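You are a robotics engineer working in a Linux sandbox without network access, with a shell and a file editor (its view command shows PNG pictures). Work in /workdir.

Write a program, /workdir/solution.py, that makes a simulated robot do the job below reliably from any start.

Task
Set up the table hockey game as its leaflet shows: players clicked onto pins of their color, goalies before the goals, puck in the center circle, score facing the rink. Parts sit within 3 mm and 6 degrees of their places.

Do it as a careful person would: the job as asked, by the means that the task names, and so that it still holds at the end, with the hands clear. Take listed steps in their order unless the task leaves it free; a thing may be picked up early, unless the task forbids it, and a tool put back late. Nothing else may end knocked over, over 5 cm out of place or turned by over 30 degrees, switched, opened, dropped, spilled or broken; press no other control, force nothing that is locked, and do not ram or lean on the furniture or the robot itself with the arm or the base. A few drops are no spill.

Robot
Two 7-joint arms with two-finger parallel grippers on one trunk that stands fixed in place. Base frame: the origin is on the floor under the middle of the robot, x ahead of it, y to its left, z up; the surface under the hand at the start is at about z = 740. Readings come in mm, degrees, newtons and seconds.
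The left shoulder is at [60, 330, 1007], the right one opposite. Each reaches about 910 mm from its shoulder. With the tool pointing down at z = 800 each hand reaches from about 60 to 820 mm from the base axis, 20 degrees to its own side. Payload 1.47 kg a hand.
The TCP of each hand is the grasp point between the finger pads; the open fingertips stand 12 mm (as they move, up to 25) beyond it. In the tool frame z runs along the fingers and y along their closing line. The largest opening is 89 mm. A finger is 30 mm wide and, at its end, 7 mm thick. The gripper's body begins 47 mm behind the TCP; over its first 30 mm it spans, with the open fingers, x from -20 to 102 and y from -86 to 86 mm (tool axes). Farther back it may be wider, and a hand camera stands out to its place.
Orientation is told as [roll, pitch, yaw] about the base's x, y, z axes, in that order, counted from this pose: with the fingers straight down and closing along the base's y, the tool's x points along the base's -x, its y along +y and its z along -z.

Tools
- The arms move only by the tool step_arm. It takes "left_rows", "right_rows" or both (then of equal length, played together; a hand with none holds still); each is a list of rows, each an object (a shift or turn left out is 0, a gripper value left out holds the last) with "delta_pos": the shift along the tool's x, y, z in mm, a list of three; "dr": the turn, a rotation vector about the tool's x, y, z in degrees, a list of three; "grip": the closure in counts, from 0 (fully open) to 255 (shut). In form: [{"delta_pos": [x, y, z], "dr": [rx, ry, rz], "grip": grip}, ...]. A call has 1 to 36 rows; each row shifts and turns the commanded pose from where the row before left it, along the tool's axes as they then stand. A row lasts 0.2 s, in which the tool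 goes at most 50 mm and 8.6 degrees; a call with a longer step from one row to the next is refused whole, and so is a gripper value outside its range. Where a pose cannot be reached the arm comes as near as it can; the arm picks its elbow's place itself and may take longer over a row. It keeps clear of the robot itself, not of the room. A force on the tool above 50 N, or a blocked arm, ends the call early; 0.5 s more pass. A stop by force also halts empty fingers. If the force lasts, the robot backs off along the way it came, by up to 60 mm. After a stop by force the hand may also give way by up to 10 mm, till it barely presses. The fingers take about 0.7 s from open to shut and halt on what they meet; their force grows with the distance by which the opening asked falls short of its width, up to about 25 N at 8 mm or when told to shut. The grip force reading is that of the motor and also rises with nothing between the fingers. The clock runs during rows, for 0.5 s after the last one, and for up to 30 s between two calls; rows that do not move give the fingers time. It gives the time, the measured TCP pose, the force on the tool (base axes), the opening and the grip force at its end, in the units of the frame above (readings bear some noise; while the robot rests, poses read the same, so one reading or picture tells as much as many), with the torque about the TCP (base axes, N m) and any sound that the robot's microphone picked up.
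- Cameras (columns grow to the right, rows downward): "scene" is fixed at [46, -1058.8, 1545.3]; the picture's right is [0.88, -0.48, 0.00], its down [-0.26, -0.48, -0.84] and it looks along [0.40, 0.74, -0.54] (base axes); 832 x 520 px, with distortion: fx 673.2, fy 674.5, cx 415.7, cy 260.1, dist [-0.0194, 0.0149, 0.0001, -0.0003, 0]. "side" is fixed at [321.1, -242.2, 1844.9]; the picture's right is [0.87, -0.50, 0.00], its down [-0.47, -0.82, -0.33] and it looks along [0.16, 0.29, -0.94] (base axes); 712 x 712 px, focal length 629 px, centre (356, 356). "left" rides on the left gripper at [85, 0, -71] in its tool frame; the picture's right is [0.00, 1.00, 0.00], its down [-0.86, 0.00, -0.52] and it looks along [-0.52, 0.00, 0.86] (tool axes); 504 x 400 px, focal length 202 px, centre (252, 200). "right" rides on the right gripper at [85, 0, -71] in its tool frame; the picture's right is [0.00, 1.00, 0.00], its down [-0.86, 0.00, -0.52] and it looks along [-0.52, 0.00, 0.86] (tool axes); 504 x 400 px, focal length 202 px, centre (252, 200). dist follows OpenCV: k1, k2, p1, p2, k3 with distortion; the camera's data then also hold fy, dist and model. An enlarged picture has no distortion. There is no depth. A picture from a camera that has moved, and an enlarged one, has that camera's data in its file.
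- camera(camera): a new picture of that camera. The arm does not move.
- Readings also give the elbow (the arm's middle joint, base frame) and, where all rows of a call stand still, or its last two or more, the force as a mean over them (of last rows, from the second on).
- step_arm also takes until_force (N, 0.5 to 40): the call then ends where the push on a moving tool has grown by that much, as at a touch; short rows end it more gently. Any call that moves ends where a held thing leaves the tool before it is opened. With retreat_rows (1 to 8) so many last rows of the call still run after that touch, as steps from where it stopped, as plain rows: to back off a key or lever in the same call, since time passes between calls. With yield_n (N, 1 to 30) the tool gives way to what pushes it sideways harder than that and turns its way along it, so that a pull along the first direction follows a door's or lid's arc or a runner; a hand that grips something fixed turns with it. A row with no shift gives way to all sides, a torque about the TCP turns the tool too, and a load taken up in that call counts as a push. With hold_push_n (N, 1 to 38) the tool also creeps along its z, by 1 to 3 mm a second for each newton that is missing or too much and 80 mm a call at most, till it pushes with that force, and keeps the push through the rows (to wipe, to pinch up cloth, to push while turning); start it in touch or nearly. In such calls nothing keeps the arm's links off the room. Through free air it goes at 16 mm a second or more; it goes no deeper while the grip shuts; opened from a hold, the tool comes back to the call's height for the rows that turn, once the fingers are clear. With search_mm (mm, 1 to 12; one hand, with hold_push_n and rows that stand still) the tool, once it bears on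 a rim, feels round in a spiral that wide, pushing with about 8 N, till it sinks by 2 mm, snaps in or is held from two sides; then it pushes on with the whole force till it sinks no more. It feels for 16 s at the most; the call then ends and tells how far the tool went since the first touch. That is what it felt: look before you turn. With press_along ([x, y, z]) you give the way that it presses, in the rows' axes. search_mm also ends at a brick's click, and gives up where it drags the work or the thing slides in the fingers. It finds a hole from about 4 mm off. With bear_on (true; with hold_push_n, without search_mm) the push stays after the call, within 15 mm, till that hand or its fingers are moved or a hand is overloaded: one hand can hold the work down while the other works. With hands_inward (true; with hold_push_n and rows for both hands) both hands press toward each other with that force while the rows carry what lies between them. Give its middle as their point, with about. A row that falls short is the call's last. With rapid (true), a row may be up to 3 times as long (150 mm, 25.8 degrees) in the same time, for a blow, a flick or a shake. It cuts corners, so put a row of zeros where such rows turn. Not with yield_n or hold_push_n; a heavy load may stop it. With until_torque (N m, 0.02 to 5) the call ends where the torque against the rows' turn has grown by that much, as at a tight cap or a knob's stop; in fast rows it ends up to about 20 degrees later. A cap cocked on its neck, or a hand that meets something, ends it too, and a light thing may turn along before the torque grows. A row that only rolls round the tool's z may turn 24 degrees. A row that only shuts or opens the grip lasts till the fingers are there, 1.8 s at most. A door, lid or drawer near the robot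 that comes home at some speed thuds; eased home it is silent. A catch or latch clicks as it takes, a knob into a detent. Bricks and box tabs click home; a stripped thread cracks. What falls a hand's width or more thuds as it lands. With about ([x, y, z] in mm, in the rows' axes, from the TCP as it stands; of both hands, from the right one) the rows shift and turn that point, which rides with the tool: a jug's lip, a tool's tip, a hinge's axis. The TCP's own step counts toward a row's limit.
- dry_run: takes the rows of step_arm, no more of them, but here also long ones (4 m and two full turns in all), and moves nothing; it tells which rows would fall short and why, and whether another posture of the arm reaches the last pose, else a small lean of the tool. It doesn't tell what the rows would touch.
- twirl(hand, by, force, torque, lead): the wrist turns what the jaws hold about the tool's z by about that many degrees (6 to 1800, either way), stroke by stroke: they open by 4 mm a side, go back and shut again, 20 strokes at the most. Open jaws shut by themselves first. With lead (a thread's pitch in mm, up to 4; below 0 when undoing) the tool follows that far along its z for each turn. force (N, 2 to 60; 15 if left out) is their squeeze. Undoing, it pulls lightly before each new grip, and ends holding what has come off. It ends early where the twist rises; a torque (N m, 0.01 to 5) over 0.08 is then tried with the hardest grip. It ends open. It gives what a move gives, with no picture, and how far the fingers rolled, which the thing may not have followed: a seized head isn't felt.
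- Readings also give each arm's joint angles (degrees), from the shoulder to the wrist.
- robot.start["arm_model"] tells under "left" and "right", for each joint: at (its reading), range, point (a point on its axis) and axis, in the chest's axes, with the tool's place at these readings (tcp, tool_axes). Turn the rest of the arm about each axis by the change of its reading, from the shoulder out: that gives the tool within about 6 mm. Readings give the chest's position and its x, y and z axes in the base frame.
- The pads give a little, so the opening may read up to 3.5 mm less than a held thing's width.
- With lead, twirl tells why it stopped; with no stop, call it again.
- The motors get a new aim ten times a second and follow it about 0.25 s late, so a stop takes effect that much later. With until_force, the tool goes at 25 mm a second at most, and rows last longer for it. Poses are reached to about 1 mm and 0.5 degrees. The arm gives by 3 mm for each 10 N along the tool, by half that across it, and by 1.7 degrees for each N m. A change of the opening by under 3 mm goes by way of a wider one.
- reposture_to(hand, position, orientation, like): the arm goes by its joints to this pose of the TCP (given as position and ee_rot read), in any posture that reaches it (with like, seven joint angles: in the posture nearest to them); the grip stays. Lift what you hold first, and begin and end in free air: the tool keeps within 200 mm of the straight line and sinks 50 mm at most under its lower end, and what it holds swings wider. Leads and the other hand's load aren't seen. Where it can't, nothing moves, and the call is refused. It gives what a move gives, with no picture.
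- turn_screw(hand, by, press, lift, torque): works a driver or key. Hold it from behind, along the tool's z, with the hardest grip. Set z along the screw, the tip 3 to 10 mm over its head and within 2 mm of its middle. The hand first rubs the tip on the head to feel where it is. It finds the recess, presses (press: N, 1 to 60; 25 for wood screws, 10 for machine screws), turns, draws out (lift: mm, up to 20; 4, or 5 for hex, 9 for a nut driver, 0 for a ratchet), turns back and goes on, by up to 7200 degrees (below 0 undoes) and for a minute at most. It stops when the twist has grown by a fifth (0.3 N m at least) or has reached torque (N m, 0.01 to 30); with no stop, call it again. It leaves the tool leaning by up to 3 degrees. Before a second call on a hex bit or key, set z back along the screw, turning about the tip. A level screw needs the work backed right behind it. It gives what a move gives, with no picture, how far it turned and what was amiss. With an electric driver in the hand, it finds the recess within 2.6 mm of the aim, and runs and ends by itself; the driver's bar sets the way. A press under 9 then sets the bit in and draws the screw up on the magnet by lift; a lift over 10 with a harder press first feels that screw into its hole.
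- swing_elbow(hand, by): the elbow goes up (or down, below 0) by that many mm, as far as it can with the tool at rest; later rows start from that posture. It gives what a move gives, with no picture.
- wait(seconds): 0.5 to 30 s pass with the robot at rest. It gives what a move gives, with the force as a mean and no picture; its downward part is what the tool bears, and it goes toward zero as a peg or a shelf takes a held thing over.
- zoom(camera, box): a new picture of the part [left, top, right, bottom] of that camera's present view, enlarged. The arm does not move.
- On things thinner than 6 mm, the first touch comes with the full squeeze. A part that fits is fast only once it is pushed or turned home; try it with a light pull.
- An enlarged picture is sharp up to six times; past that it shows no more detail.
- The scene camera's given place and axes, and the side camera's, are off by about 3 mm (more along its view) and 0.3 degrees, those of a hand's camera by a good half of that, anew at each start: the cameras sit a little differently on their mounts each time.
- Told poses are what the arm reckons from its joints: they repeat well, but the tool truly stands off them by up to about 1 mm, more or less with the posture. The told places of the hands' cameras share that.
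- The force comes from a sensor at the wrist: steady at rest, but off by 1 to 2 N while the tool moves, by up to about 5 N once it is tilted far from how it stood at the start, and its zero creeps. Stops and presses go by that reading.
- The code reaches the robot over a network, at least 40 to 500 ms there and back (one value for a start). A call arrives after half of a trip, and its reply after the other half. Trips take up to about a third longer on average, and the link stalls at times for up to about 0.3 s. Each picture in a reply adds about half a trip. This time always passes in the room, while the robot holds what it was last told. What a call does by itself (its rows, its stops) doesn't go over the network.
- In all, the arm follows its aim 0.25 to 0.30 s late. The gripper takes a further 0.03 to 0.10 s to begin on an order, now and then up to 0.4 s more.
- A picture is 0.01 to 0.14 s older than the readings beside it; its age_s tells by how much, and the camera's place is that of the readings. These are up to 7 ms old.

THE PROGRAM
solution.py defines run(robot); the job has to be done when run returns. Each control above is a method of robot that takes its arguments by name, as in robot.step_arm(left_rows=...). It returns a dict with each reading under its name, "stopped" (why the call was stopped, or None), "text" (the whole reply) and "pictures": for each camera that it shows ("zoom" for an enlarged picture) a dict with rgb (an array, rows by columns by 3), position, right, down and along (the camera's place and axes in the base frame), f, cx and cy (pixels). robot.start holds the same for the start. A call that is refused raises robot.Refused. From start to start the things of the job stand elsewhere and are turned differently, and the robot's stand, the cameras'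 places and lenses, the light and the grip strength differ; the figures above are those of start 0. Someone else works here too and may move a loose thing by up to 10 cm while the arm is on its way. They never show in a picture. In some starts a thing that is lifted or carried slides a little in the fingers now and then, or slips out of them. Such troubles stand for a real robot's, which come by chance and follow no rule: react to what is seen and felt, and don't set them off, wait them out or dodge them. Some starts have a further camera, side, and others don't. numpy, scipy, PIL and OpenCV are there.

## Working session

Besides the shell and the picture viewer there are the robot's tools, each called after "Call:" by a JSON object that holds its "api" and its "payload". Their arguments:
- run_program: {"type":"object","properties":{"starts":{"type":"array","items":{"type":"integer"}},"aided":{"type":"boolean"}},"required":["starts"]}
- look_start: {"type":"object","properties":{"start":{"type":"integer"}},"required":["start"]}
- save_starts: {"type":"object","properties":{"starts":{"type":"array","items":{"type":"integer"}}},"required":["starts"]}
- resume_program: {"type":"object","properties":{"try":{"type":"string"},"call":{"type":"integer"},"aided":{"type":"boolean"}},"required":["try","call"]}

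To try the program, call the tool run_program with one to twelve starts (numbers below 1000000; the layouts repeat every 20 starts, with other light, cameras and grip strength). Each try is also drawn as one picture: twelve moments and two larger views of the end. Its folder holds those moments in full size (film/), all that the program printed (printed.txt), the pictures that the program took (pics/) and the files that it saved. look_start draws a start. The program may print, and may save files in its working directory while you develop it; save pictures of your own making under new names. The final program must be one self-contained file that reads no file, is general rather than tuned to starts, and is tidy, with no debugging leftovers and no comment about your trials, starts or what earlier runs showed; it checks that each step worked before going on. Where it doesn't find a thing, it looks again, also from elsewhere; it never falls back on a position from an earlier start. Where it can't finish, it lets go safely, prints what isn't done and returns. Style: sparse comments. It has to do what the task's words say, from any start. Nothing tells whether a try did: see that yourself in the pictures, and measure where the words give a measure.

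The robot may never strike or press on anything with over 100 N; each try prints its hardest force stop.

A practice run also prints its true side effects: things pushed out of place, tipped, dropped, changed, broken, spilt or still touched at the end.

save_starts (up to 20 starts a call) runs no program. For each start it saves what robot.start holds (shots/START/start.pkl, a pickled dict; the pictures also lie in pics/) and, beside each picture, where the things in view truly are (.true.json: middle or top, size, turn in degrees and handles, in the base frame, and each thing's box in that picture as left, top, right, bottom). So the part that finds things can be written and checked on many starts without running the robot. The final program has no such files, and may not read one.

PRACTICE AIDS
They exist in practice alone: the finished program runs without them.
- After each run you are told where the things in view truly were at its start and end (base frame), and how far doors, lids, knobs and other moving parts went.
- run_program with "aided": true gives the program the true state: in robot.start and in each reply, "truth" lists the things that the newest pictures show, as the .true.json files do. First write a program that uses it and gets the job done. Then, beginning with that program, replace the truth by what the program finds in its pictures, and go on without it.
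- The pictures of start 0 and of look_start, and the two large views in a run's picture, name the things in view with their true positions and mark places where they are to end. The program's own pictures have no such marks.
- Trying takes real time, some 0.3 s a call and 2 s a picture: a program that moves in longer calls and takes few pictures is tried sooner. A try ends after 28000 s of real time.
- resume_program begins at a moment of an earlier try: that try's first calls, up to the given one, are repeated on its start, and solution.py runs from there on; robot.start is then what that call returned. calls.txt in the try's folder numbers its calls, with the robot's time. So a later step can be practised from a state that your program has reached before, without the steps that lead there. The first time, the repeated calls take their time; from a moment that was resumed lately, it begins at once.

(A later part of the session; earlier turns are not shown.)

```bash
cd /workdir; cat src/30_view.py src/40_arm.py
```

```text
# ---------------------------------------------------------------- pictures

# hue, its tolerance, and the saturation range, in the plane of log(R/G) and log(B/G)
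PAINTS = {'orange': (-50, 20, 0.8, 9), 'wood': (-57, 18, 0.3, 0.95), 'purple': (50, 26, 0.33, 9),
          'red': (-3, 18, 0.5, 9), 'blue': (128, 26, 0.3, 9), 'green': (-103, 16, 0.55, 9),
          'yellow': (-88, 14, 0.45, 9)}
LENS = frame((85, 0, -71.35), np.c_[(0, 1, 0), (-0.8558, 0, -0.5173), (-0.5173, 0, 0.8558)])


def ramp(value, low, high):
    return np.clip((value - low) / (high - low), 0, 1)


def sample(image, uv):
    """Bilinear values of an image at any array of pixel places."""
    flat = np.zeros((-(-uv[..., 0].size // 512) * 512 or 512, 2), np.float32)
    flat[:uv[..., 0].size] = uv.reshape(-1, 2)
    out = cv2.remap(image, flat.reshape(-1, 512, 2), None, cv2.INTER_LINEAR, borderMode=cv2.BORDER_REPLICATE)
    return out.reshape(len(flat), -1)[:uv[..., 0].size].reshape(uv.shape[:-1] + image.shape[2:])


class Camera:
    """What has been learnt about a hand camera: the error of its mount, and its colour cast."""

    def __init__(self):
        self.mount = np.zeros(6)
        self.tint = np.zeros(2)


class View:
    def __init__(self, picture, camera, tool=None, hand=None):
        self.rgb = picture['rgb'].astype(np.float32)
        self.told = frame(picture['position'], np.c_[picture['right'], picture['down'], picture['along']])
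        self.f, self.middle = picture['f'], np.array([picture['cx'], picture['cy']]) - 0.5
        self.camera, self.tool, self.hand = camera, tool, hand
        self.maps, self.clear = {}, None
        self.align()

    def align(self):
        self.pose = self.told @ nudged(np.eye(4), self.camera.mount)
        self.eye = self.pose[:3, 3]

    def project(self, points):
        local = (points - self.eye) @ self.pose[:3, :3]
        return self.middle + self.f * local[..., :2] / np.maximum(local[..., 2:], 1e-3)

    def rays(self, uv):
        return unit(np.concatenate([(uv - self.middle) / self.f, np.ones_like(uv[..., :1])], -1) @ self.pose[:3, :3].T)

    def inside(self, uv, border=2):
        return ((uv > border) & (uv < np.array(self.rgb.shape[1::-1]) - 1 - border)).all(-1)

    def sees(self, points):
        """Whether points lie in the picture and clear of the hand."""
        uv = self.project(points)
        if self.clear is None:
            rays = self.rays(grid(np.arange(4, 504, 8.0), np.arange(4, 400, 8.0)).reshape(-1, 2))
            hit = self.hand.cast(apply(inv(self.tool), self.eye), rays @ self.tool[:3, :3])[1]
            self.clear = cv2.erode(np.float32(hit < 0).reshape(63, 50).T, None)
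        return self.inside(uv) & (sample(self.clear, (uv - 4) / 8) > 0.5)

    def chroma(self):
        r, g, b = np.log(cv2.GaussianBlur(self.rgb, (0, 0), 0.8) + 3).transpose(2, 0, 1)
        return r - g - np.float32(self.camera.tint[0]), b - g - np.float32(self.camera.tint[1])

    def map(self, paint):
        """An image that is higher by about 1 on that paint than beside it."""
        if paint not in self.maps:
            if paint in PAINTS:
                hue, spread, low, high = PAINTS[paint]
                a, b = self.chroma()
                strength = np.hypot(a, b)
                found = np.exp(-0.5 * (wrap(np.degrees(np.arctan2(b, a)) - hue) / spread) ** 4)
                found *= ramp(strength, 0.65 * low, 1.2 * low) * ramp(-strength, -1.2 * high, -0.85 * high)
            else:
                grey = self.rgb.min(2) if paint == 'white' else self.rgb.max(2)
                found = np.log2(cv2.GaussianBlur(grey, (0, 0), 0.6) + 4) * (-2.6 if paint == 'black' else 2.6)
            self.maps[paint] = found.astype(np.float32)
        return self.maps[paint]

    def contrast(self, paints, inner, outer):
        """How well each pair of pixel places shows its paint ending between them (-1 to 1)."""
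        result = np.zeros(inner.shape[:-1], np.float32)
        for paint in set(paints):
            k = paints == paint
            step = sample(self.map(paint), inner[k]) - sample(self.map(paint), outer[k])
            result[k] = np.clip(abs(step) if paint == 'steel' else step, -1, 1)
        return result

    def outline(self, model, pose, others=()):
        """The model's visible outline: points in its own frame, pixel places, pixel normals, paints."""
        point, normal, paint = model.outline(apply(inv(pose), self.eye))
        world = apply(pose, point)
        uv = self.project(world)
        keep = self.inside(uv) & (paint != 'none')
        blockers = list(others) + ([(self.hand, self.tool)] if self.hand else [])
        for blocker, place in blockers:
            eye, local = apply(inv(place), self.eye), apply(inv(place), world[keep])
            keep[keep] = blocker.cast(eye, unit(local - eye))[0] > norm(local - eye, axis=1) - 1
        across = self.project(apply(pose, point[keep] + normal[keep])) - uv[keep]
        # the picture is not square to off-axis rays, so the normal is taken from the projected tangent
        along = self.project(world[keep] + np.cross(normal[keep] @ pose[:3, :3].T, unit(world[keep] - self.eye))) - uv[keep]
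        normal = unit(along[:, ::-1] * (1, -1))
        scale = (normal * across).sum(1, keepdims=True)
        return point[keep], uv[keep], normal * np.sign(scale), abs(scale[:, 0]), paint[keep]

    def edges(self, model, pose, reach, others=()):
        """Seeks the true edge within reach mm of each outline point."""
        point, uv, normal, scale, paint = self.outline(model, pose, others)
        if not len(point):
            return None
        span = np.maximum(reach * scale, 2.0)[:, None]
        steps = np.linspace(-1, 1, 25) * span

        def at(shift):
            return uv[:, None] + (steps + shift)[..., None] * normal[:, None]
        side = np.clip(0.45 * scale, 1.2, 3.0)[:, None]
        slope = norm(sample(self.rgb, at(0.8)) - sample(self.rgb, at(-0.8)), axis=-1)
        fits = np.maximum(self.contrast(paint, at(-side), at(side)), 0) * self.inside(at(0))
        merit = fits * slope * np.exp(-0.9 * (steps / span) ** 2)
        rows, best = np.arange(len(point)), merit.argmax(1)
        near = np.clip(best[:, None] + (-1, 0, 1), 0, 24)
        bump = (fits * slope)[rows[:, None], near] ** 2 + 1e-9
        found = (steps[rows[:, None], near] * bump).sum(1) / bump.sum(1)
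        weight = fits[rows, best] * ramp(slope[rows, best], 1.5, 6) * (best > 0) * (best < 24)
        return point, uv + found[:, None] * normal, normal / scale[:, None], weight


def solve(misses, weights, start, prior, tolerance):
    """Robust least squares about zero with prior deviations; misses(x) is in mm."""
    x = start.copy()
    for _ in range(3):
        r = misses(x)
        J = np.stack([(misses(x + 0.01 * e) - r) / 0.01 for e in np.eye(len(x))], 1)
        w = weights / (1 + (r / tolerance) ** 2) ** 2
        x -= np.linalg.solve(J.T @ (J * w[:, None]) + np.diag(prior ** -2.0), J.T @ (w * r) + x / prior ** 2)
    return x


def fit(model, pose, views, prior, reaches=(3, 1.5, 0.8), others=(), pivot=None):
    """Fits a pose to the edges in the views. The prior's six deviations are in the pivot's frame.

    Returns the pose and the share of the outline that was found in place.
    """
    pivot = frame(pose[:3, 3]) if pivot is None else pivot
    rest, prior = inv(pivot) @ pose, np.array(prior, float) + 1e-3
    x = np.zeros(6)

    def placed(x):
        return pivot @ nudged(np.eye(4), x) @ rest

    def misses(x):
        T = placed(x)
        return np.concatenate([((v.project(apply(T, p)) - uv) * n).sum(1) for v, (p, uv, n, _) in seen])
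    for reach in reaches:
        seen = [(v, e) for v in views if (e := v.edges(model, placed(x), reach, others))]
        if not seen:
            return pose, 0.0
        weights = np.concatenate([e[3] for _, e in seen])
        x = solve(misses, weights * 600 * len(seen) / max(len(weights), 60), x, prior, 0.6 * reach)
    return placed(x), float(np.mean(weights * (abs(misses(x)) < max(0.7, 0.6 * reaches[-1]))))


def match(model, poses, views, radius=0, step=1, others=()):
    """The best of some poses, each tried at level shifts up to radius. Returns its score and the pose."""
    ticks = np.arange(-radius, radius + 0.01, step)
    shifts = grid(ticks, ticks, [0.0]).reshape(-1, 3)
    best = -1.0, poses[0]
    for pose in poses:
        total, count = np.zeros(len(shifts)), 0
        for view in views:
            point, _, normal, scale, paint = view.outline(model, pose, others)
            if len(point):
                uv = view.project(apply(pose, point)[:, None] + shifts)
                out = (normal * np.maximum(max(0.7 * step, 1) * scale, 1.2)[:, None])[:, None]
                total += view.contrast(paint, uv - out, uv + out).sum(0)
                count += len(point)
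        score = total / max(count, 0.06 * len(model.owner))
        if score.max() > best[0]:
            best = float(score.max()), shifted(pose, shifts[score.argmax()])
    return best




def agreement(model, pose, views, others=()):
    """How well the views show the outline (up to 1), and the sum of the evidence for it."""
    sums = np.zeros((2, 2))
    for view in views:
        _, uv, normal, scale, paint = view.outline(model, pose, others)
        out = normal * np.maximum(scale, 1.2)[:, None]
        weights = np.sqrt(balance(normal)) * [paint == paint, paint == model.paint[0]]
        sums += [weights @ view.contrast(paint, uv - out, uv + out), weights.sum(1)]
    whole, main = sums[0] / np.maximum(sums[1], (6, 2))
    return min(whole, 1.5 * main), sums[0, 0] - 0.25 * sums[1, 0]


def balance(normals):
    """Weights that let the short sides of an outline count like the long ones."""
    return 1 / ((normals[:, :2] @ normals[:, :2].T > 0.8).sum(1) + 1)


def edge_plan(views, cells, paint, top, bottom):
    """For each cell of a level grid and each of twelve headings: how well the views show a wall of
    that paint facing that way, and whether they look there. From behind its top shows, else its foot."""
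    normals = np.float32([np.cos(np.arange(12) * np.pi / 6), np.sin(np.arange(12) * np.pi / 6)])
    total, weight = np.zeros((2,) + cells.shape[:2] + (12,), np.float32)
    for view in views:
        rough = view.inside(view.project(cells[::8, ::8] + Z * bottom), -40)
        if not rough.any():
            continue
        part = tuple(slice(max(8 * k.min() - 8, 0), 8 * k.max() + 8) for k in np.nonzero(rough))
        behind = np.float32(cells[part] - view.eye)[..., :2] @ normals > 0
        for height, side in ((top, behind), (bottom, ~behind)):
            spots = cells[part] + Z * height
            fall = -2 * np.dstack(np.gradient(sample(view.map(paint), view.project(spots))))
            trust = side * np.float32(view.sees(spots) * unit(spots - view.eye)[..., 2] ** 4)[..., None]
            total[part] += trust * (fall @ normals).clip(-1, 1)
            weight[part] += trust
    return (np.array([total, weight]) / (weight + 0.03)).transpose(3, 0, 1, 2).copy()


def seek(model, rest, views, centre, radius, turns, cell):
    """Sweeps a model's outline over a square of the table; rest is its pose at x = y = yaw = 0.

    Returns the poses of the local peaks, best first.
    """
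    point, normal, paint = model.outline(apply(inv(rest), Z * 9000))
    normal = normal @ rest[:3, :3].T
    shares = np.cumsum(balance(normal) * (paint != 'none'))
    probes = np.searchsorted(shares, (np.arange(72) + 0.5) / 72 * shares[-1])
    point, normal, paint = apply(rest, point[probes]), normal[probes], paint[probes]
    below = apply(inv(rest), Z * -9000)
    depth, hit = model.cast(below, unit(apply(inv(rest), point - 0.3 * normal) - below))
    foot = np.where((hit >= 0) & (model.paint[hit] == paint), depth - 9000, point[:, 2])
    rise = max(4 * cell, np.ptp(point[:, 2]) / 12)
    walls = list(zip(paint, *(rest[2, 3] + np.round((z - rest[2, 3]) / rise) * rise for z in (point[:, 2], foot))))
    size = norm(point[:, :2], axis=1).max()
    pad, half = int(size / cell) + 2, int(radius / cell)
    ticks = np.arange(-half - pad, half + pad + 1) * cell
    cells = grid(centre[0] + ticks, centre[1] + ticks, [0.0])[:, :, 0]
    yaws = np.linspace(0, turns, 1 + int(math.radians(turns) * size / cell / 2), endpoint=False)
    span = 2 * half + 1
    sums = np.zeros((len(yaws), 2, span, span), np.float32)
    for wall in set(walls):
        plan = edge_plan(views, cells, *wall)
        for total, yaw in zip(sums, yaws):
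            for k in (k for k in range(len(walls)) if walls[k] == wall):
                i, j = np.round(turn(Z * yaw) @ point[k] / cell)[:2].astype(int) + pad
                total += plan[round((heading(normal[k]) + yaw) / 30) % 12, :, i:i + span, j:j + span]
    scores = sums[:, 0] / (0.8 * sums[:, 1] + 0.2 * len(walls))
    best = scores.max(0)
    peaks = np.argwhere((best == ndimage.maximum_filter(best, int(24 / cell) | 1)) & (best > 0.05))
    return [upright(*cells[i + pad, j + pad], yaws[scores[:, i, j].argmax()]) @ rest
            for i, j in sorted(peaks, key=lambda p: -best[tuple(p)])]
# ---------------------------------------------------------------- arms

DOWN = np.diag([-1.0, 1.0, -1.0])
SIDES = {'left': 1, 'right': -1}


def tool_pose(position, yaw, pitch=0.0):
    return frame(position, turn(Z * yaw) @ turn(Y * pitch) @ DOWN)


def swing_and_twist(T):
    axis = np.cross(Z, -T[:3, 2])
    swing = unit(axis) * math.degrees(math.atan2(norm(axis), -T[2, 2]))
    return swing, heading((turn(-swing) @ T[:3, :3] @ DOWN)[:, 0])


def cross(a, b):
    return np.array([a[1] * b[2] - a[2] * b[1], a[2] * b[0] - a[0] * b[2], a[0] * b[1] - a[1] * b[0]])


class Arm:
    def __init__(self, robot, side):
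        self.robot, self.side, self.sign = robot, side, SIDES[side]
        self.shoulder = np.array([60, 330 * self.sign, 1007.0])
        self.camera = Camera()
        self.read(robot.start)
        self.aim = self.pose

    def read(self, reply):
        def value(name):
            return reply[f'{self.side}_{name}']
        self.pose = frame(value('position'), Rotation.from_euler('xyz', value('ee_rot'), degrees=True).as_matrix() @ DOWN)
        self.joints, self.opening = np.array(value('joint angles')), value('grip_width')
        self.force = np.array(value('contact_force'))
        return reply

    def posture(self, T):
        """The joint angles with the elbow straight up, and the wrist's distance from the shoulder."""
        upper, fore = 297.67, 351.16
        z = T[:3, 2]
        flange = T[:3, 3] - self.shoulder - 246.8 * z
        out = flange * (1, 1, 0)
        out = unit(out - z * (out @ z))
        for _ in range(6):
            wrist = flange - 76 * out
            span, azimuth = math.hypot(*wrist), math.atan2(wrist[1], wrist[0])
            bend = math.acos(max(-1, min(1, (span ** 2 - upper ** 2 - fore ** 2) / (2 * upper * fore))))
            j2 = (math.atan2(math.hypot(*wrist[:2]), wrist[2]) - 0.1773
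                  - math.atan2(fore * math.sin(bend), upper + fore * math.cos(bend)))
            j4 = bend + 0.3998
            level = np.array([math.cos(azimuth), math.sin(azimuth), 0])
            forearm, across = level * math.sin(j2 + j4) + Z * math.cos(j2 + j4), cross(Z, level)
            hinge = unit(cross(forearm, z))
            hinge *= math.copysign(1, hinge @ across)
            out = unit(out + cross(z, hinge))
        j5 = math.atan2(cross(across, hinge) @ forearm, across @ hinge)
        j6 = math.atan2(cross(forearm, z) @ hinge, forearm @ z)
        j7 = math.atan2(cross(out, T[:3, 0]) @ z, out @ T[:3, 0])
        s = -self.sign
        return np.degrees([s * azimuth, j2, 0, j4, s * j5, j6, s * j7]), span

    def slack(self, T):
        """How far inside the arm's reach a pose lies; below 0 it is outside."""
        joints, span = self.posture(T)
        return min(642 - span, span - 140, 3 * (165 - abs(joints[6])), 3 * (65 - abs(joints[4])))

    def at_height(self, T, z):
        """The pose at another height, drawn toward the shoulder as far as the reach demands."""
        T = shifted(T, Z * (z - T[2, 3]))
        while self.posture(T)[1] > 640 and norm((self.shoulder - T[:3, 3])[:2]) > 100:
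            T = shifted(T, 4 * unit((self.shoulder - T[:3, 3]) * (1, 1, 0)))
        return T

    def bearing(self, T):
        return heading(T[:3, 3] - self.shoulder)

    def between(self, A, B, shares):
        """Poses on the straight way from A to B, turning the way round that the last joint allows."""
        (swing_a, twist_a), (swing_b, twist_b) = swing_and_twist(A), swing_and_twist(B)
        roll = self.bearing(B) - self.bearing(A) + self.sign * (self.posture(B)[0][6] - self.posture(A)[0][6])
        roll += wrap(twist_b - twist_a - roll)
        return [frame(A[:3, 3] + s * (B - A)[:3, 3], turn(swing_a + s * (swing_b - swing_a))
                      @ turn(Z * (twist_a + s * roll)) @ DOWN) for s in shares]

    def rows(self, poses, speed):
        rows, last = [], self.aim
        for pose in poses:
            probe = [last] + self.between(last, pose, np.arange(1, 9) / 8)
            need = 8 * max(max(norm(d[:3]) / speed, norm(d[3:]) / 42) for d in map(offset, probe, probe[1:]))
            count = math.ceil(need * 5 * 1.3 + 0.01)
            t = np.arange(1, count + 1) / count
            for T in self.between(last, pose, 0.4 * t + 0.6 * t * t * (3 - 2 * t)):
                step = inv(last) @ T
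                rows.append({'delta_pos': step[:3, 3].tolist(), 'dr': turn_of(step[:3, :3]).tolist()})
                last = T
        return rows

    def play(self, rows, **options):
        return self.read(self.robot.step_arm(**{f'{self.side}_rows': rows}, **options))

    def move(self, *poses, speed=240, opening=None, **options):
        """Goes through the poses; tells whether the last was reached."""
        rows = self.rows(poses, speed)
        if opening is not None:
            rows[0]['grip'] = self.counts(opening)
        for i in range(0, len(rows), 36):
            self.reply = self.play(rows[i:i + 36], **options)
            if self.reply['stopped'] or 'commanded pose is now' in self.reply['text']:
                self.aim = self.pose
                return False
        self.aim = poses[-1]
        return True

    @staticmethod
    def counts(opening):
        return int(np.interp(opening, [0, 8, 18.9, 36.7, 54.1, 72.1, 88.7], [255, 230, 200, 150, 100, 50, 0]))

    def grip(self, opening):
        self.reply = self.play([{'grip': self.counts(opening)}])
        return self.opening

    def repose(self, T):
        angles = Rotation.from_matrix(T[:3, :3] @ DOWN).as_euler('xyz', degrees=True)
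        self.read(self.robot.reposture_to(hand=self.side, position=T[:3, 3].tolist(), orientation=angles.tolist(),
                                          like=self.posture(T)[0].tolist()))
        self.aim = T if norm(offset(T, self.pose)) < 4 else self.pose

    def zoom(self, corners):
        picture = self.robot.zoom(camera=self.side, box=[round(c) for c in corners])['pictures']['zoom']
        return View(picture, self.camera, self.pose, Model(hand_solids(self.opening), 50))

    def look(self, point, zoom):
        """A picture, enlarged about a point in the room."""
        size, local = np.array([504, 400]), apply(inv(self.pose @ LENS), point)
        half = size / 2 / zoom
        middle = np.clip(size / 2 + 201.5 * local[:2] / max(local[2], 1), half, size - half)
        return self.zoom([*(middle - half), *(middle + half)])
```

```bash
cd /workdir; cat src/50_scene.py; cat dev/exp3.py dev/hook.py dev/lib.py dev/build.py
```

```text
# ---------------------------------------------------------------- the things on the table

class Kind:
    """A sort of thing. It is sought on a grid of that cell through that many degrees, and counts as
    seen from that score on; tries are the turns that look alike from above, floor is where it stands."""

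    def __init__(self, name, solids, cell, turns, tries=(0,), mark=0.3, floor=0):
        self.name, self.cell, self.turns, self.tries, self.mark = name, cell, turns, tries, mark
        self.model = Model(solids, 0.7 * cell)
        self.cloud = self.model.cloud(1.6 * cell)
        self.stand = upright(0, 0, TABLE + floor)
        low, high = self.cloud.min(0), self.cloud.max(0)
        self.middle, self.hull = (low + high) / 2, box('none', low, high)
        self.radius = norm(self.cloud[:, :2], axis=1).max()


RINK = Kind('rink', rink_solids(), 4, 360, mark=0.2)
RINK.cloud = RINK.cloud[RINK.cloud[:, 2] > FLOOR + 1]
LEAFLET = Kind('leaflet', rod('white', (0, 0, 0), (147, 0, 268), (1.5, 210), BOX), 7, 360, mark=0.6)
WALL = Kind('wall', box('none', (0, -900, 0), (10, 900, 600)), 12, 0)
GLASS = Kind('glass', disc('white', 0, 0, 0, 166, 47.5), 3, 0, mark=0.2)
POST_HOLDER = Kind('post holder', box('wood', (-49, -21.5, 0), (49, 21.5, 26)), 3, 180, mark=0.33)
SCREEN_HOLDER = Kind('screen holder', box('wood', (-70, -42.5, 0), (70, 42.5, 17)), 3, 180, mark=0.4)
GOAL = Kind('goal', goal_solids(), 2.5, 360, (0, 180), 0.25)
SKATER, GOALIE = ({team: Kind(f'{team} {role}', figure_solids(team, role == 'goalie'), 2.5, 360, range(0, 360, 24))
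                   for team in TEAMS} for role in ('skater', 'goalie'))
PUCK = Kind('puck', disc('black', 0, 0, 0, 10, 11), 2, 0, mark=0.55)
SCREEN = Kind('end screen', screen_solids(), 2.5, 180, mark=0.2, floor=5)
POST = Kind('post', post_solids(), 2, 0, floor=5)
BOARD = Kind('scoreboard', board_solids(), 3, 180, (0, 180), 0.4)
FRONT = 195  # where the robot's own stand ends
# kinds that are sought together, and how many such things there are
STOCK = {(LEAFLET,): 2, (SCREEN_HOLDER,): 1, (SCREEN,): 2, (POST_HOLDER,): 1, (POST,): 2, (GOAL,): 2,
         **{(SKATER[team], GOALIE[team]): 6 for team in TEAMS}, (BOARD,): 1, (PUCK,): 1, (GLASS,): 1}
HELD_BY = {POST: POST_HOLDER, SCREEN: SCREEN_HOLDER}
SEATS = {POST: [(-28, 0, 5), (28, 0, 5)], SCREEN: [(0, -25, 5), (0, 25, 5)]}


class Thing:
    def __init__(self, kind, pose):
        self.kind, self.pose = kind, pose

    def middle(self):
        return apply(self.pose, self.kind.middle)

    def cloud(self):
        return apply(self.pose, self.kind.cloud)

    def gap(self, other):
        return cKDTree(other.cloud()).query(self.cloud(), distance_upper_bound=60)[0].min()

    def best_views(self, views):
        """The nearest views that show it."""
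        cloud = self.cloud()[::11]
        shares = {view: view.sees(cloud).mean() for view in views}
        return sorted((v for v in views if shares[v] > 0.1),
                      key=lambda v: norm(v.eye - self.middle()) / shares[v])[:4 + int(self.kind.radius / 25)]


class Scene:
    def __init__(self, rink):
        self.rink = Thing(RINK, rink)
        self.things = [self.rink]

    def all(self, *kinds):
        return [thing for thing in self.things if thing.kind in kinds]

    def blockers(self, thing, skip=None):
        """The things that may hide a part of it."""
        return [(other.kind.model, other.pose) for other in self.things if other not in (thing, skip)
                and other.kind not in (GLASS, WALL) and other.gap(thing) < 30]

    def recognise(self, kinds, guess, views, skip=None):
        """The kind and pose near a guess that agree best with the views: score, thing."""
        views, found = Thing(kinds[0], guess).best_views(views), [(0, 0, None)]
        for kind in kinds if views else ():
            others = self.blockers(Thing(kind, guess), skip)
            tries = [match(kind.model, [guess @ upright(0, 0, 0, yaw)], views, kind.cell, kind.cell)
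                     for yaw in kind.tries]
            for _, pose in sorted(tries, key=lambda t: -t[0])[:3]:
                pose, share = fit(kind.model, pose, views, (3, 3, 0.1, 0, 0, 10 * bool(kind.turns)),
                                  np.array([1.5, 0.7, 0.35]) * kind.cell, others)
                score, evidence = agreement(kind.model, pose, views, others)
                found.append((evidence + 1e3, min(score, share + 0.1), Thing(kind, pose)))
        return max(found, key=lambda f: f[0])[1:]

    def guesses(self, kind, views, centre, radius):
        if kind in HELD_BY:
            return [holder.pose @ frame(seat) for holder in self.all(HELD_BY[kind]) for seat in SEATS[kind]]
        radius += 0.8 * kind.radius * (kind in (LEAFLET, GLASS))
        return seek(kind.model, kind.stand, views, centre, radius, kind.turns, kind.cell)

    def vacant(self, kind):
        """A test of whether such a thing could stand at a pose, among the things that are known."""
        others = [t for t in self.things if HELD_BY.get(kind) is not t.kind and HELD_BY.get(t.kind) is not kind]
        taken = cKDTree(np.concatenate([t.cloud()[:, :2] for t in others]))
        wall = min([t.pose[0, 3] for t in self.all(WALL)], default=np.inf)

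        def test(pose):
            thing = Thing(kind, pose)
            return (FRONT < thing.middle()[0] < wall
                    and (abs(apply(inv(self.rink.pose), thing.middle())[:2]) > (210, 125)).any()
                    and np.mean(taken.query(thing.cloud()[::7, :2])[0] < 6) < 0.3)
        return test

    def find(self, views, centre, radius):
        """Adds the things that are still lacking and show in the views."""
        for kinds, count in STOCK.items():
            def lacking():
                return len(self.all(*kinds)) < count

            def take(score, thing, mark):
                DEBUG(score, thing, self)
                if thing and score > mark and lacking() and self.vacant(thing.kind)(thing.pose):
                    self.things.append(thing)
                    return True
            doubtful, vacant = [], self.vacant(kinds[0])
            for guess in self.guesses(kinds[0], views, centre, radius) if lacking() else ():
                if vacant(guess):
                    found = self.recognise(kinds, guess, views)
                    if take(*found, kinds[0].mark + 0.15):
                        vacant = self.vacant(kinds[0])
                    else:
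                        doubtful.append(found)
                if len(doubtful) > 10 or not lacking():
                    break
            for found in sorted(doubtful, key=lambda f: -f[0]):
                take(*found, kinds[0].mark)
            if self.all(LEAFLET) and not self.all(WALL):
                # nothing is seen behind the leaflet's stand, so that counts as a wall
                self.things.append(Thing(WALL, upright(max(t.pose[0, 3] for t in self.all(LEAFLET)) + 200, 0, TABLE)))
RINK=Model(rink_solids(),2.5)
HIGH=TABLE+310
def calibrate(rink, views, camera):
    def misses(x):
        camera.mount = x[6:]
        for view in views:
            view.align()
        T = nudged(rink, x[:6])
        return np.concatenate([((v.project(apply(T, p)) - uv) * n).sum(1) for v, (p, uv, n, _) in seen])
    ice = apply(rink, grid(np.arange(-170, 171, 10), np.arange(-85, 86, 10), [FLOOR]).reshape(-1, 3))
    camera.tint = np.median(np.concatenate([sample(np.dstack(v.chroma()), v.project(ice[v.sees(ice)])) for v in views]), 0)
    x = np.zeros(12)
    for reach in (7, 4, 2, 1.2, 1):
        seen = [(v, e) for v in views if (e := v.edges(RINK, nudged(rink, x[:6]), reach))]
        weights = np.concatenate([e[3] for _, e in seen])
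        x = solve(misses, weights * 0.2, x, np.r_[9, 9, 0.3, 0.01, 0.01, 2, 1.5, 1.5, 4, 0.2, 0.2, 0.2], 0.6 * reach)
        r = misses(x)
    print('rink',show(nudged(rink,x[:6])),x[6:].round(2),'rms',np.sqrt(np.average(np.minimum(r*r,1),weights=weights)).round(3),weights.mean().round(2),camera.tint)
    return nudged(rink, x[:6])
def park(A): return tool_pose((210,590*A.sign,1080),-120*A.sign)
def run(robot):
    L,R=Arm(robot,'left'),Arm(robot,'right')
    for A in (L,R):
        A.move(A.at_height(A.aim,1080),tool_pose((300,400*A.sign,1080),90*A.sign),opening=89); A.repose(park(A))
    V=[]
    for y in (-200,0):
        R.move(tool_pose((450,y,HIGH),-90)); V.append(R.zoom((0,0,504,400)))
    found=seek(RINK,upright(0,0,TABLE),V,(500,0),350,360,5); print([round(float(s),2) for s,T in found[:2]])
    rink=found[0][1]
    if rink[0,1]<0: print('flipped')
    for A in (R,L):
        s=A.sign; p=rink[:3,3]; V=[]
        for x,y,z,yaw in ((-30,70,1000,90),(-40,60,880,260),(-20,40,860,180),(-40,70,880,90)):
            A.move(A.at_height(tool_pose((p[0]+x,p[1]+s*y,z),s*yaw),z)); V.append(A.look(A.pose[:3,3]*(1,1,0)+Z*756+A.pose[:3,0]*30,1.4))
        rink=calibrate(rink,V,A.camera)
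        A.move(A.at_height(A.aim,HIGH))
        for x,y,yaw in ((-90,40,90),(90,100,90),(-90,190,90),(120,250,90),(-90,340,90),(120,400,90),(60,500,90),(150,400,260),(-70,400,260)):
            A.move(A.at_height(tool_pose((p[0]+x,p[1]+s*y,HIGH),yaw*s),HIGH))
            A.zoom((0,0,252,200)); A.zoom((252,0,504,200))
        A.move(park(A))
    LOG['rink']=rink
import pickle,time,traceback
np.set_printoptions(precision=2,suppress=True,linewidth=200)
def show(T): return f'{T[:3,3].round(1)} yaw {heading(T[:3,0]):.1f} lean {lean(T):.1f}'
LOG={'views':[]}
_zoom=Arm.zoom
def zoom(self,corners):
    v=_zoom(self,corners); v.n=len(LOG['views'])
    LOG['views'].append(dict(png=cv2.imencode('.png',v.rgb.astype('u1'))[1],position=v.told[:3,3],right=v.told[:3,0],down=v.told[:3,1],along=v.told[:3,2],f=v.f,cx=v.middle[0]+.5,cy=v.middle[1]+.5,tool=v.tool,side=self.side,w=self.opening,by=[f.name for f in traceback.extract_stack()[-5:-1]]))
    LOG[self.side]=self.camera.__dict__
    return v
Arm.zoom=zoom
_run=run
def run(robot):
    try: _run(robot)
    finally: pickle.dump(LOG,open('out.pkl','wb'))
import glob,pickle,json,sys,time,os
for _f in sorted(glob.glob('/workdir/src/[0-9]*.py')):
    exec(compile(open(_f).read(),_f,'exec'),globals())
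np.set_printoptions(precision=2,suppress=True,linewidth=200)
def load(r): return pickle.load(open(f'/workdir/runs/{r}/out.pkl','rb'))
COL={'orange':(255,255,0),'purple':(0,255,0),'wood':(0,255,255),'black':(255,0,255),'white':(255,0,0),'red':(0,255,255),'blue':(255,255,0),'green':(255,0,0),'steel':(0,255,0),'yellow':(255,0,0)}
def draw(v,items,k=1,rot=True,gain=1.0):
    im=cv2.resize(np.clip(v.rgb*gain,0,255).astype('u1'),None,fx=k,fy=k,interpolation=cv2.INTER_CUBIC)
    for m,T in items:
        p,uv,n,s,pa=v.outline(m,T)
        for q,c in zip(uv,pa):
            x,y=np.round((q+.5)*k-.5).astype(int); im[y:y+1+(k>1),x:x+1+(k>1)]=COL.get(c,(255,255,255))
    return im[::-1,::-1] if rot else im
def sheet(ims,n=4,name='/workdir/my/t.png'):
    ims=list(ims)
    while len(ims)%n: ims.append(ims[0]*0)
    cv2.imwrite(name,np.vstack([np.hstack(ims[j:j+n]) for j in range(0,len(ims),n)])[...,::-1])
def show(T): return f'{T[:3,3].round(2)} yaw {heading(T[:3,0]):.2f} lean {lean(T):.2f}'
def refine(build,P,free,groups,reaches=(2,1.2,.8,.6),pp=(3,3,3,3,3,5),cams=(),sig=1.5,verbose=True):
    """build(P)->solids; groups: list of [pose,views]; free: names in P"""
    P={k:np.array(v,float) for k,v in P.items()}
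    idx=[(k,j) for k in free for j in range(P[k].size)]
    n=len(idx); x=np.zeros(n+6*len(groups)+6*len(cams)); m0=[c.mount.copy() for c in cams]
    prior=np.r_[np.full(n,sig),np.tile(np.array(pp)+1e-3,len(groups)),np.tile([2,2,3,.25,.25,.25],len(cams))]
    def par(x):
        Q={k:v.copy() for k,v in P.items()}
        for (k,j),d in zip(idx,x): Q[k].flat[j]+=d
        return Q
    def setc(x):
        for i,c in enumerate(cams): c.mount=m0[i]+x[n+6*len(groups)+6*i:][:6]
        for g in groups:
            for v in g[1]: v.align()
    for reach in reaches:
        setc(x); M=Model(build(par(x)),P.get('step',1.0)); seen=[]
        for gi,(T,views) in enumerate(groups):
            T=nudged(T,x[n+6*gi:][:6])
            for v in views:
                e=v.edges(M,T,reach)
                if not e: continue
                u=np.einsum('kij,nkj->nki',M.to_unit,e[0][:,None]-M.centre)
                r=np.where(M.shape==BALL,norm(u,axis=2),np.where(M.shape==ROD,np.maximum(norm(u[...,:2],axis=2),abs(u[...,2])),abs(u).max(2)))
                o=abs(r-1).argmin(1)
                seen.append((gi,v,o,u[np.arange(len(o)),o],e))
        def misses(x):
            setc(x); S=build(par(x)); c=np.array([s[2] for s in S]); A=np.array([s[3] for s in S])
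            return np.concatenate([((v.project(apply(nudged(groups[gi][0],x[n+6*gi:][:6]),c[o]+np.einsum('nij,nj->ni',A[o],u)))-e[1])*e[2]).sum(1) for gi,v,o,u,e in seen])
        w=np.concatenate([s[4][3] for s in seen])
        x=solve(misses,w*3,x,prior,.6*reach); r=misses(x)
        if verbose: print('reach',reach,'n',len(r),'rms',np.sqrt(np.average(np.minimum(r*r,1),weights=w)).round(3),'w',w.mean().round(2))
    for gi,g in enumerate(groups): g[0]=nudged(g[0],x[n+6*gi:][:6])
    Q=par(x)
    if verbose:
        for k in free: print(k,Q[k].round(2).tolist())
        for g in groups: print(show(g[0]))
        for c in cams: print('mount',c.mount)
    return Q
def V_(d,cam=None):
    if cam is None:
        cam=Camera(); cam.mount=d['mount']; cam.tint=d['tint']
    v=View(d,cam); T=d.get('tool'); v.tool=T if isinstance(T,np.ndarray) else v.told@inv(LENS); v.hand=Model(hand_solids(d.get('w',88.7)),50)
    return v
def truth(s):
    T={}
    for f in glob.glob(f'/workdir/shots/{s%20}/pics/*.true.json'):
        for t in json.load(open(f))['things']: T[(t['name'],tuple(t['centre']))]=t
    return list(T.values())
def views(o):
    cams={}
    for s in SIDES:
        cams[s]=Camera(); cams[s].__dict__.update(o.get(s,{}))
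    out=[]
    for d in o['views']:
        d=dict(d,rgb=cv2.imdecode(d['png'],1)); v=V_(d,cams[d['side']]); v.by=d['by']; v.side=d['side']; v.n=len(out); out.append(v)
    return out
import glob,sys
src=''.join(open(f).read() for f in sorted(glob.glob('/workdir/src/[0-9]*.py')))
for f in sys.argv[1:]: src+='\n\n'+open(f).read()
open('/workdir/solution.py','w').write(src.rstrip()+'\n')
compile(src,'s','exec'); print(src.count('\n'),'lines')
```

```bash
cd /workdir; cat dev/exp1.py; cat dev/d6.py; cat dev/d4.py; nproc; free -g
```

```text
import pickle,time
np.set_printoptions(precision=2,suppress=True,linewidth=200)
def show(T): return f'{T[:3,3].round(2)} yaw {heading(T[:3,0]):.2f} lean {lean(T):.2f}'
LOG={}
def keep(name,v,**kw): LOG[name]=dict(rgb=v.rgb.astype('u1'),position=v.told[:3,3],right=v.told[:3,0],down=v.told[:3,1],along=v.told[:3,2],f=v.f,cx=v.middle[0]+.5,cy=v.middle[1]+.5,tool=v.tool,mount=v.camera.mount.copy(),tint=v.camera.tint.copy(),**kw)
RINK=Model(rink_solids(),2.5)
def calibrate(T,V,cams):
    x=np.zeros(6+6*len(cams))
    def setx(x):
        for i,c in enumerate(cams): c.mount=x[6+6*i:12+6*i]
        for v in V: v.align()
    for reach in (7,4,2,1.2,1):
        setx(x); seen=[(v,e) for v in V if (e:=v.edges(RINK,nudged(T,x[:6]),reach))]
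        def misses(x):
            setx(x); A=nudged(T,x[:6])
            return np.concatenate([((v.project(apply(A,p)) - uv) * n).sum(1) for v, (p, uv, n, _) in seen])
        w=np.concatenate([e[3] for _,e in seen])
        x=solve(misses,w*.2,x,np.r_[9,9,1,.01,.01,2,np.tile([1.5,1.5,4,.2,.2,.2],len(cams))],.6*reach); r=misses(x)
    print('rink',show(nudged(T,x[:6])),x[6:].round(2),'rms',np.sqrt(np.average(np.minimum(r*r,1),weights=w)).round(3))
    return nudged(T,x[:6])
def park(A): return tool_pose((210,590*A.sign,1080),-120*A.sign)
def run(robot):
    try: go(robot)
    finally: pickle.dump(LOG,open('out.pkl','wb'))
def go(robot):
    L,R=Arm(robot,'left'),Arm(robot,'right')
    things=robot.start['truth']
    L.repose(park(L)); R.repose(tool_pose((420,-250,1020),-90))
    v=R.look(); ticks=grid(np.arange(300,700,4.),np.arange(-300,200,4.),[756.])[:,:,0]; sc=0
    for x,y in PINS:
        for c,sg in TEAMS.items():
            uv=v.project(ticks+(y,-sg*x,0)); sc=sc+sample(v.map(c),uv)*v.inside(uv)
    p=ticks.reshape(-1,3)[ndimage.gaussian_filter(sc,1).argmax()]; rink=upright(p[0],p[1],740,-90); print(p)
    V=[]
    for A in (R,L):
        s=A.sign
        for x,y,z,yaw in ((-30,90,1000,90),(-40,70,880,90),(-20,40,860,180),(-40,60,880,260)):
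            A.move(tool_pose((p[0]+x,p[1]+s*y,z),s*yaw)); V.append(A.look(A.pose[:3,3]*(1,1,0)+Z*756+A.pose[:3,0]*30,1.4)); keep(f'cal{len(V)}',V[-1])
            print(A.side,offset(A.pose,A.aim),offset(V[-1].tool,A.pose),A.joints)
        A.move(shifted(A.aim,Z*150),park(A))
    rink=calibrate(rink,V,[L.camera,R.camera])
    def truth(name,r,near):
        T=[t for t in r.get('truth',[]) if name in t['name']]
        return min(T,key=lambda t:norm(np.array(t['centre'][:2])-near[:2])) if T else None
    def job(A,name,k,model,off,z0,G,target,opening,width,prior,depth,err=(0,0,0),mode='plain'):
        t=sorted([t for t in things if name in t['name']],key=lambda t:norm(np.array(t['centre'])-A.shoulder))[k]
        P=upright(*t['centre'][:2],z0,t['yaw'])@frame(-np.array(off,float)); Q=rink@target
        opts=[(P@frame(R=turn(Z*a))@G0,Q@frame(R=turn(Z*b))@G0,a,b,G0) for G0 in (G,G@frame(R=turn(Z*180))) for a in ((0,180) if 'screen' in name else (0,45,90,135) if 'post' in name or 'puck' in name else (0,)) for b in ((0,90,180) if 'post' in name or 'puck' in name else (0,))]
        _,_,a,b,G=max(opts,key=lambda o:min(A.slack(o[0]),A.slack(o[1]),60)+(5 if o[4][0,0]>0 else 0))
        P=P@frame(R=turn(Z*a)); Q=Q@frame(R=turn(Z*b)); tag=f'{name}{k}'
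        print('====',tag,'t',robot_t(A),'truth',show(P),'slack',A.slack(P@G),A.slack(Q@G))
        hover=shifted(P@G,Z*100); top=lambda T:shifted(T,Z*max(0,960-T[2,3]))
        A.move(top(A.aim),top(hover),hover,opening=opening)
        v=A.look(apply(P,(0,0,G[2,3]*.6)),2.6)
        s,P=match(model,[P@frame(R=turn(Z*y)) for y in (-5,0,5)],[v],4,1); P,q=fit(model,P,[v],(3,3,.3,0,0,5)); keep(tag+' pick',v,P=P,w=A.opening)
        print(' seen',show(P),round(s,2),round(q,2))
        A.move(P@G,speed=120); print(' down',offset(A.pose,A.aim)); w=A.grip(0); print(' width',w,A.force)
        H=inv(A.pose)@P
        A.move(shifted(A.aim,Z*60),speed=120)
        def inhand(tag2,H):
            v=A.look(apply(A.pose@H,(0,0,G[2,3]*.4)),2.2)
            T,q=fit(model,v.tool@H,[v],prior,pivot=v.tool); keep(tag+tag2,v,P=T,w=A.opening)
            print(' inhand',tag2,offset(inv(v.tool)@T,H),round(q,2),A.opening)
            return inv(v.tool)@T,v
        H,v=inhand(' lift',H)
        A.move(top(A.aim),top(Q@inv(H)),shifted(Q,Z*(depth+8))@inv(H),speed=200)
        H,v=inhand(' hover',H)
        K,q=fit(RINK,rink,[v],(1.5,1.5,.7,0,0,.15),(2,1.2,.8),others=[(model,v.tool@H)],pivot=frame(Q[:3,3])); Q2=K@inv(rink)@Q
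        print(' rink',offset(Q2,Q),round(q,2)); Q2=shifted(Q2,err)
        A.move(shifted(Q2,Z*(depth+3))@inv(H),speed=60); print(' above',offset(A.pose,A.aim))
        def rep(s): print(' ',s,'left',offset(A.pose@H,Q2),'F',A.force,'w',A.opening,'|',A.reply['stopped'],[l for l in A.reply['text'].split('\n') if any(k in l for k in('sound','click','hear','search','went','felt'))])
        if mode=='plain':
            for f in ((3,) if 'puck' in name else (5,10,15)):
                A.move(shifted(Q2,-Z*8)@inv(H),speed=15,until_force=f); rep(f'until{f}')
        else:
            A.move(shifted(Q2,-Z*8)@inv(H),speed=15,until_force=4); rep('until4')
            A.reply=A.play([{}]*4,hold_push_n=20,search_mm=4); A.aim=A.pose; rep('search'); print(A.reply['text'][:600])
        H,v=inhand(' in',H)
        A.grip(width+9); A.move(shifted(A.pose,Z*90),speed=120)
        v=A.look(apply(Q,(0,0,G[2,3]*.6)),2.2); T,q=fit(model,Q,[v],(3,3,3,1,1,5)); keep(tag+' end',v,P=T,w=A.opening)
        t=truth(name,robot.camera(camera=A.side),Q[:3,3])
        print(' end',offset(T,Q),round(q,2),'truth',t and (t['centre'],t['yaw'],t['tilt'],t['foot_top_z']),'want',apply(Q,off))
    robot_t=lambda A:A.reply['t']
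    g=lambda x,z,yaw:tool_pose((x,0,z),yaw)
    goal=Model(goal_solids(),1); sk=Model(figure_solids('purple',0),1); go_=Model(figure_solids('purple',1),1)
    fp=(2,1,2,3,4,8); flat=(2,.3,2,.3,3,.5)
    job(L,'toy goal',0,goal,(-12,0,0),740,g(-8,32,0),upright(-155,0,16),85,66,flat,8)
    job(L,'purple toy goalie',0,go_,(3.3,-4.3,0),740,g(0,58,90),upright(-126,0,16),46,26,fp,8)
    job(L,'purple toy skater',0,sk,(3.3,-4.3,0),740,g(0,50,90),upright(-92,58,16),44,24,fp,8)
    job(L,'purple toy skater',1,sk,(3.3,-4.3,0),740,g(0,50,90),upright(-92,-58,16),44,24,fp,8,err=(1.5,0,0))
    job(L,'purple toy skater',2,sk,(3.3,-4.3,0),740,g(0,50,90),upright(34,-74,16),44,24,fp,8,err=(2.2,2,0),mode='search')
    job(L,'puck',0,Model(disc('black',0,0,0,10,11),1),(0,0,0),740,g(0,27,90),upright(0,0,16),40,22,(2,1,2,.3,1,0),0)
    job(L,'screen',0,Model(screen_solids(),1),(0,0,0),745,g(0,68,0),upright(-201,0,28,90),24,6,flat,12)
    L.move(shifted(L.aim,Z*100),park(L))
    post=Model(disc('steel',0,0,0,100,5),1)
    job(R,'post',0,post,(0,0,0),745,g(0,92,0),upright(-40,116,22),28,10,(2,.3,2,.3,3,0),18)
    job(R,'post',1,post,(0,0,0),745,g(0,92,0),upright(40,116,22),28,10,(2,.3,2,.3,3,0),18)
    job(R,'toy scoreboard',0,Model(board_solids(),1),(0,0,0),740,g(0,44,0),upright(0,116,108),42,22,flat,16)
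    R.move(shifted(R.aim,Z*50),park(R))
exec(open('/workdir/dev/lib.py').read())
L={}
def DEBUG(s,t,sc):
    if t: L.setdefault(t.kind.name.replace('skater','').replace('goalie',''),[]).append((s,t))
RK={}
def RANK(k,F): RK[k.name.replace('skater','')]=[t for s,t in F]
for r in sys.argv[1:]:
    o=load(r); V=[v for v in views(o) if abs(v.f-403)<2]; K=o['rink']; tr=truth(int(r.split('start')[1])); L.clear()
    t0=time.time(); S=Scene(K); S.find(V,K[:3,3],510); print('\n'+r,f'{time.time()-t0:.0f}s',len(S.things))
    for n,F in L.items():
        F=sorted({id(t):(s,t) for s,t in F}.values(),key=lambda f:-f[0])
        def tag(t):
            if t not in S.things: return f'x({(t.pose-K)[0,3]:.0f},{(t.pose-K)[1,3]:.0f})'
            c=apply(t.pose,(2.2,-4.5,0) if n.strip() in TEAMS else (-12,0,0) if n=='goal' else (0,0,0))
            x=min(tr,key=lambda x:norm(x['centre'][:2]-c[:2])); d=norm(x['centre'][:2]-c[:2])
            if d>12 and n=='orange ': return ''
            if d>12 or 'holder' in n: return f'[{(t.pose-K)[0,3]:.0f},{(t.pose-K)[1,3]:.0f},{heading(t.pose[:3,0]):.0f}]'
            e=wrap(heading(t.pose[:3,0])-x['yaw']); e=0 if not t.kind.turns else (e+90)%180-90 if t.kind is SCREEN else e
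            if d<2.5 and abs(e)<5 and t.kind.name.split()[-1] in x['name']: return '+'
            return f"[{d:.1f}mm {e:.0f}d{'' if t.kind.name.split()[-1] in x['name'] else ' WRONG'}]"
        k=sum(t in S.things for s,t in F)
        print('',n[:9],len(F),' '.join(f'{s:.2f}{tag(t)}' for i,(s,t) in enumerate(F) if t in S.things or i<k+1),end=';')
    pickle.dump([(t.kind.name,t.pose) for t in S.things],open(f'/workdir/dev/lay{int(r.split("start")[1])%20}.pkl','wb'))
exec(open('/workdir/dev/lib.py').read())
def ortho(V,K,z,c=2.):
    g=grid(np.arange(520,-330,-c),np.arange(640,-760,-c),[0.])[:,:,0]+K[:3,3]+Z*z; t=0;w=1e-9
    for v in V:
        k=v.sees(g)*unit(g-v.eye)[...,2]**12; t=t+k[...,None]*sample(v.rgb,v.project(g)); w=w+k
    return np.clip(t/w[...,None]*1.3,0,255).astype('u1')
if __name__=='__main__':
  ims=[]
  for r in sys.argv[1:]:
    o=load(r); im=ortho([v for v in views(o) if abs(v.f-403)<2],o['rink'],0)
    for x in range(-300,520,100): cv2.putText(im,str(x),(0,(520-x)//2+4),0,.35,(0,255,0)); im[(520-x)//2,30::6]=(0,255,0)
    ims.append(im)
  sheet(ims,2)
2
               total        used        free      shared  buff/cache   available
Mem:               3           0           3           0           0           3
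Swap:              0           0           0
```

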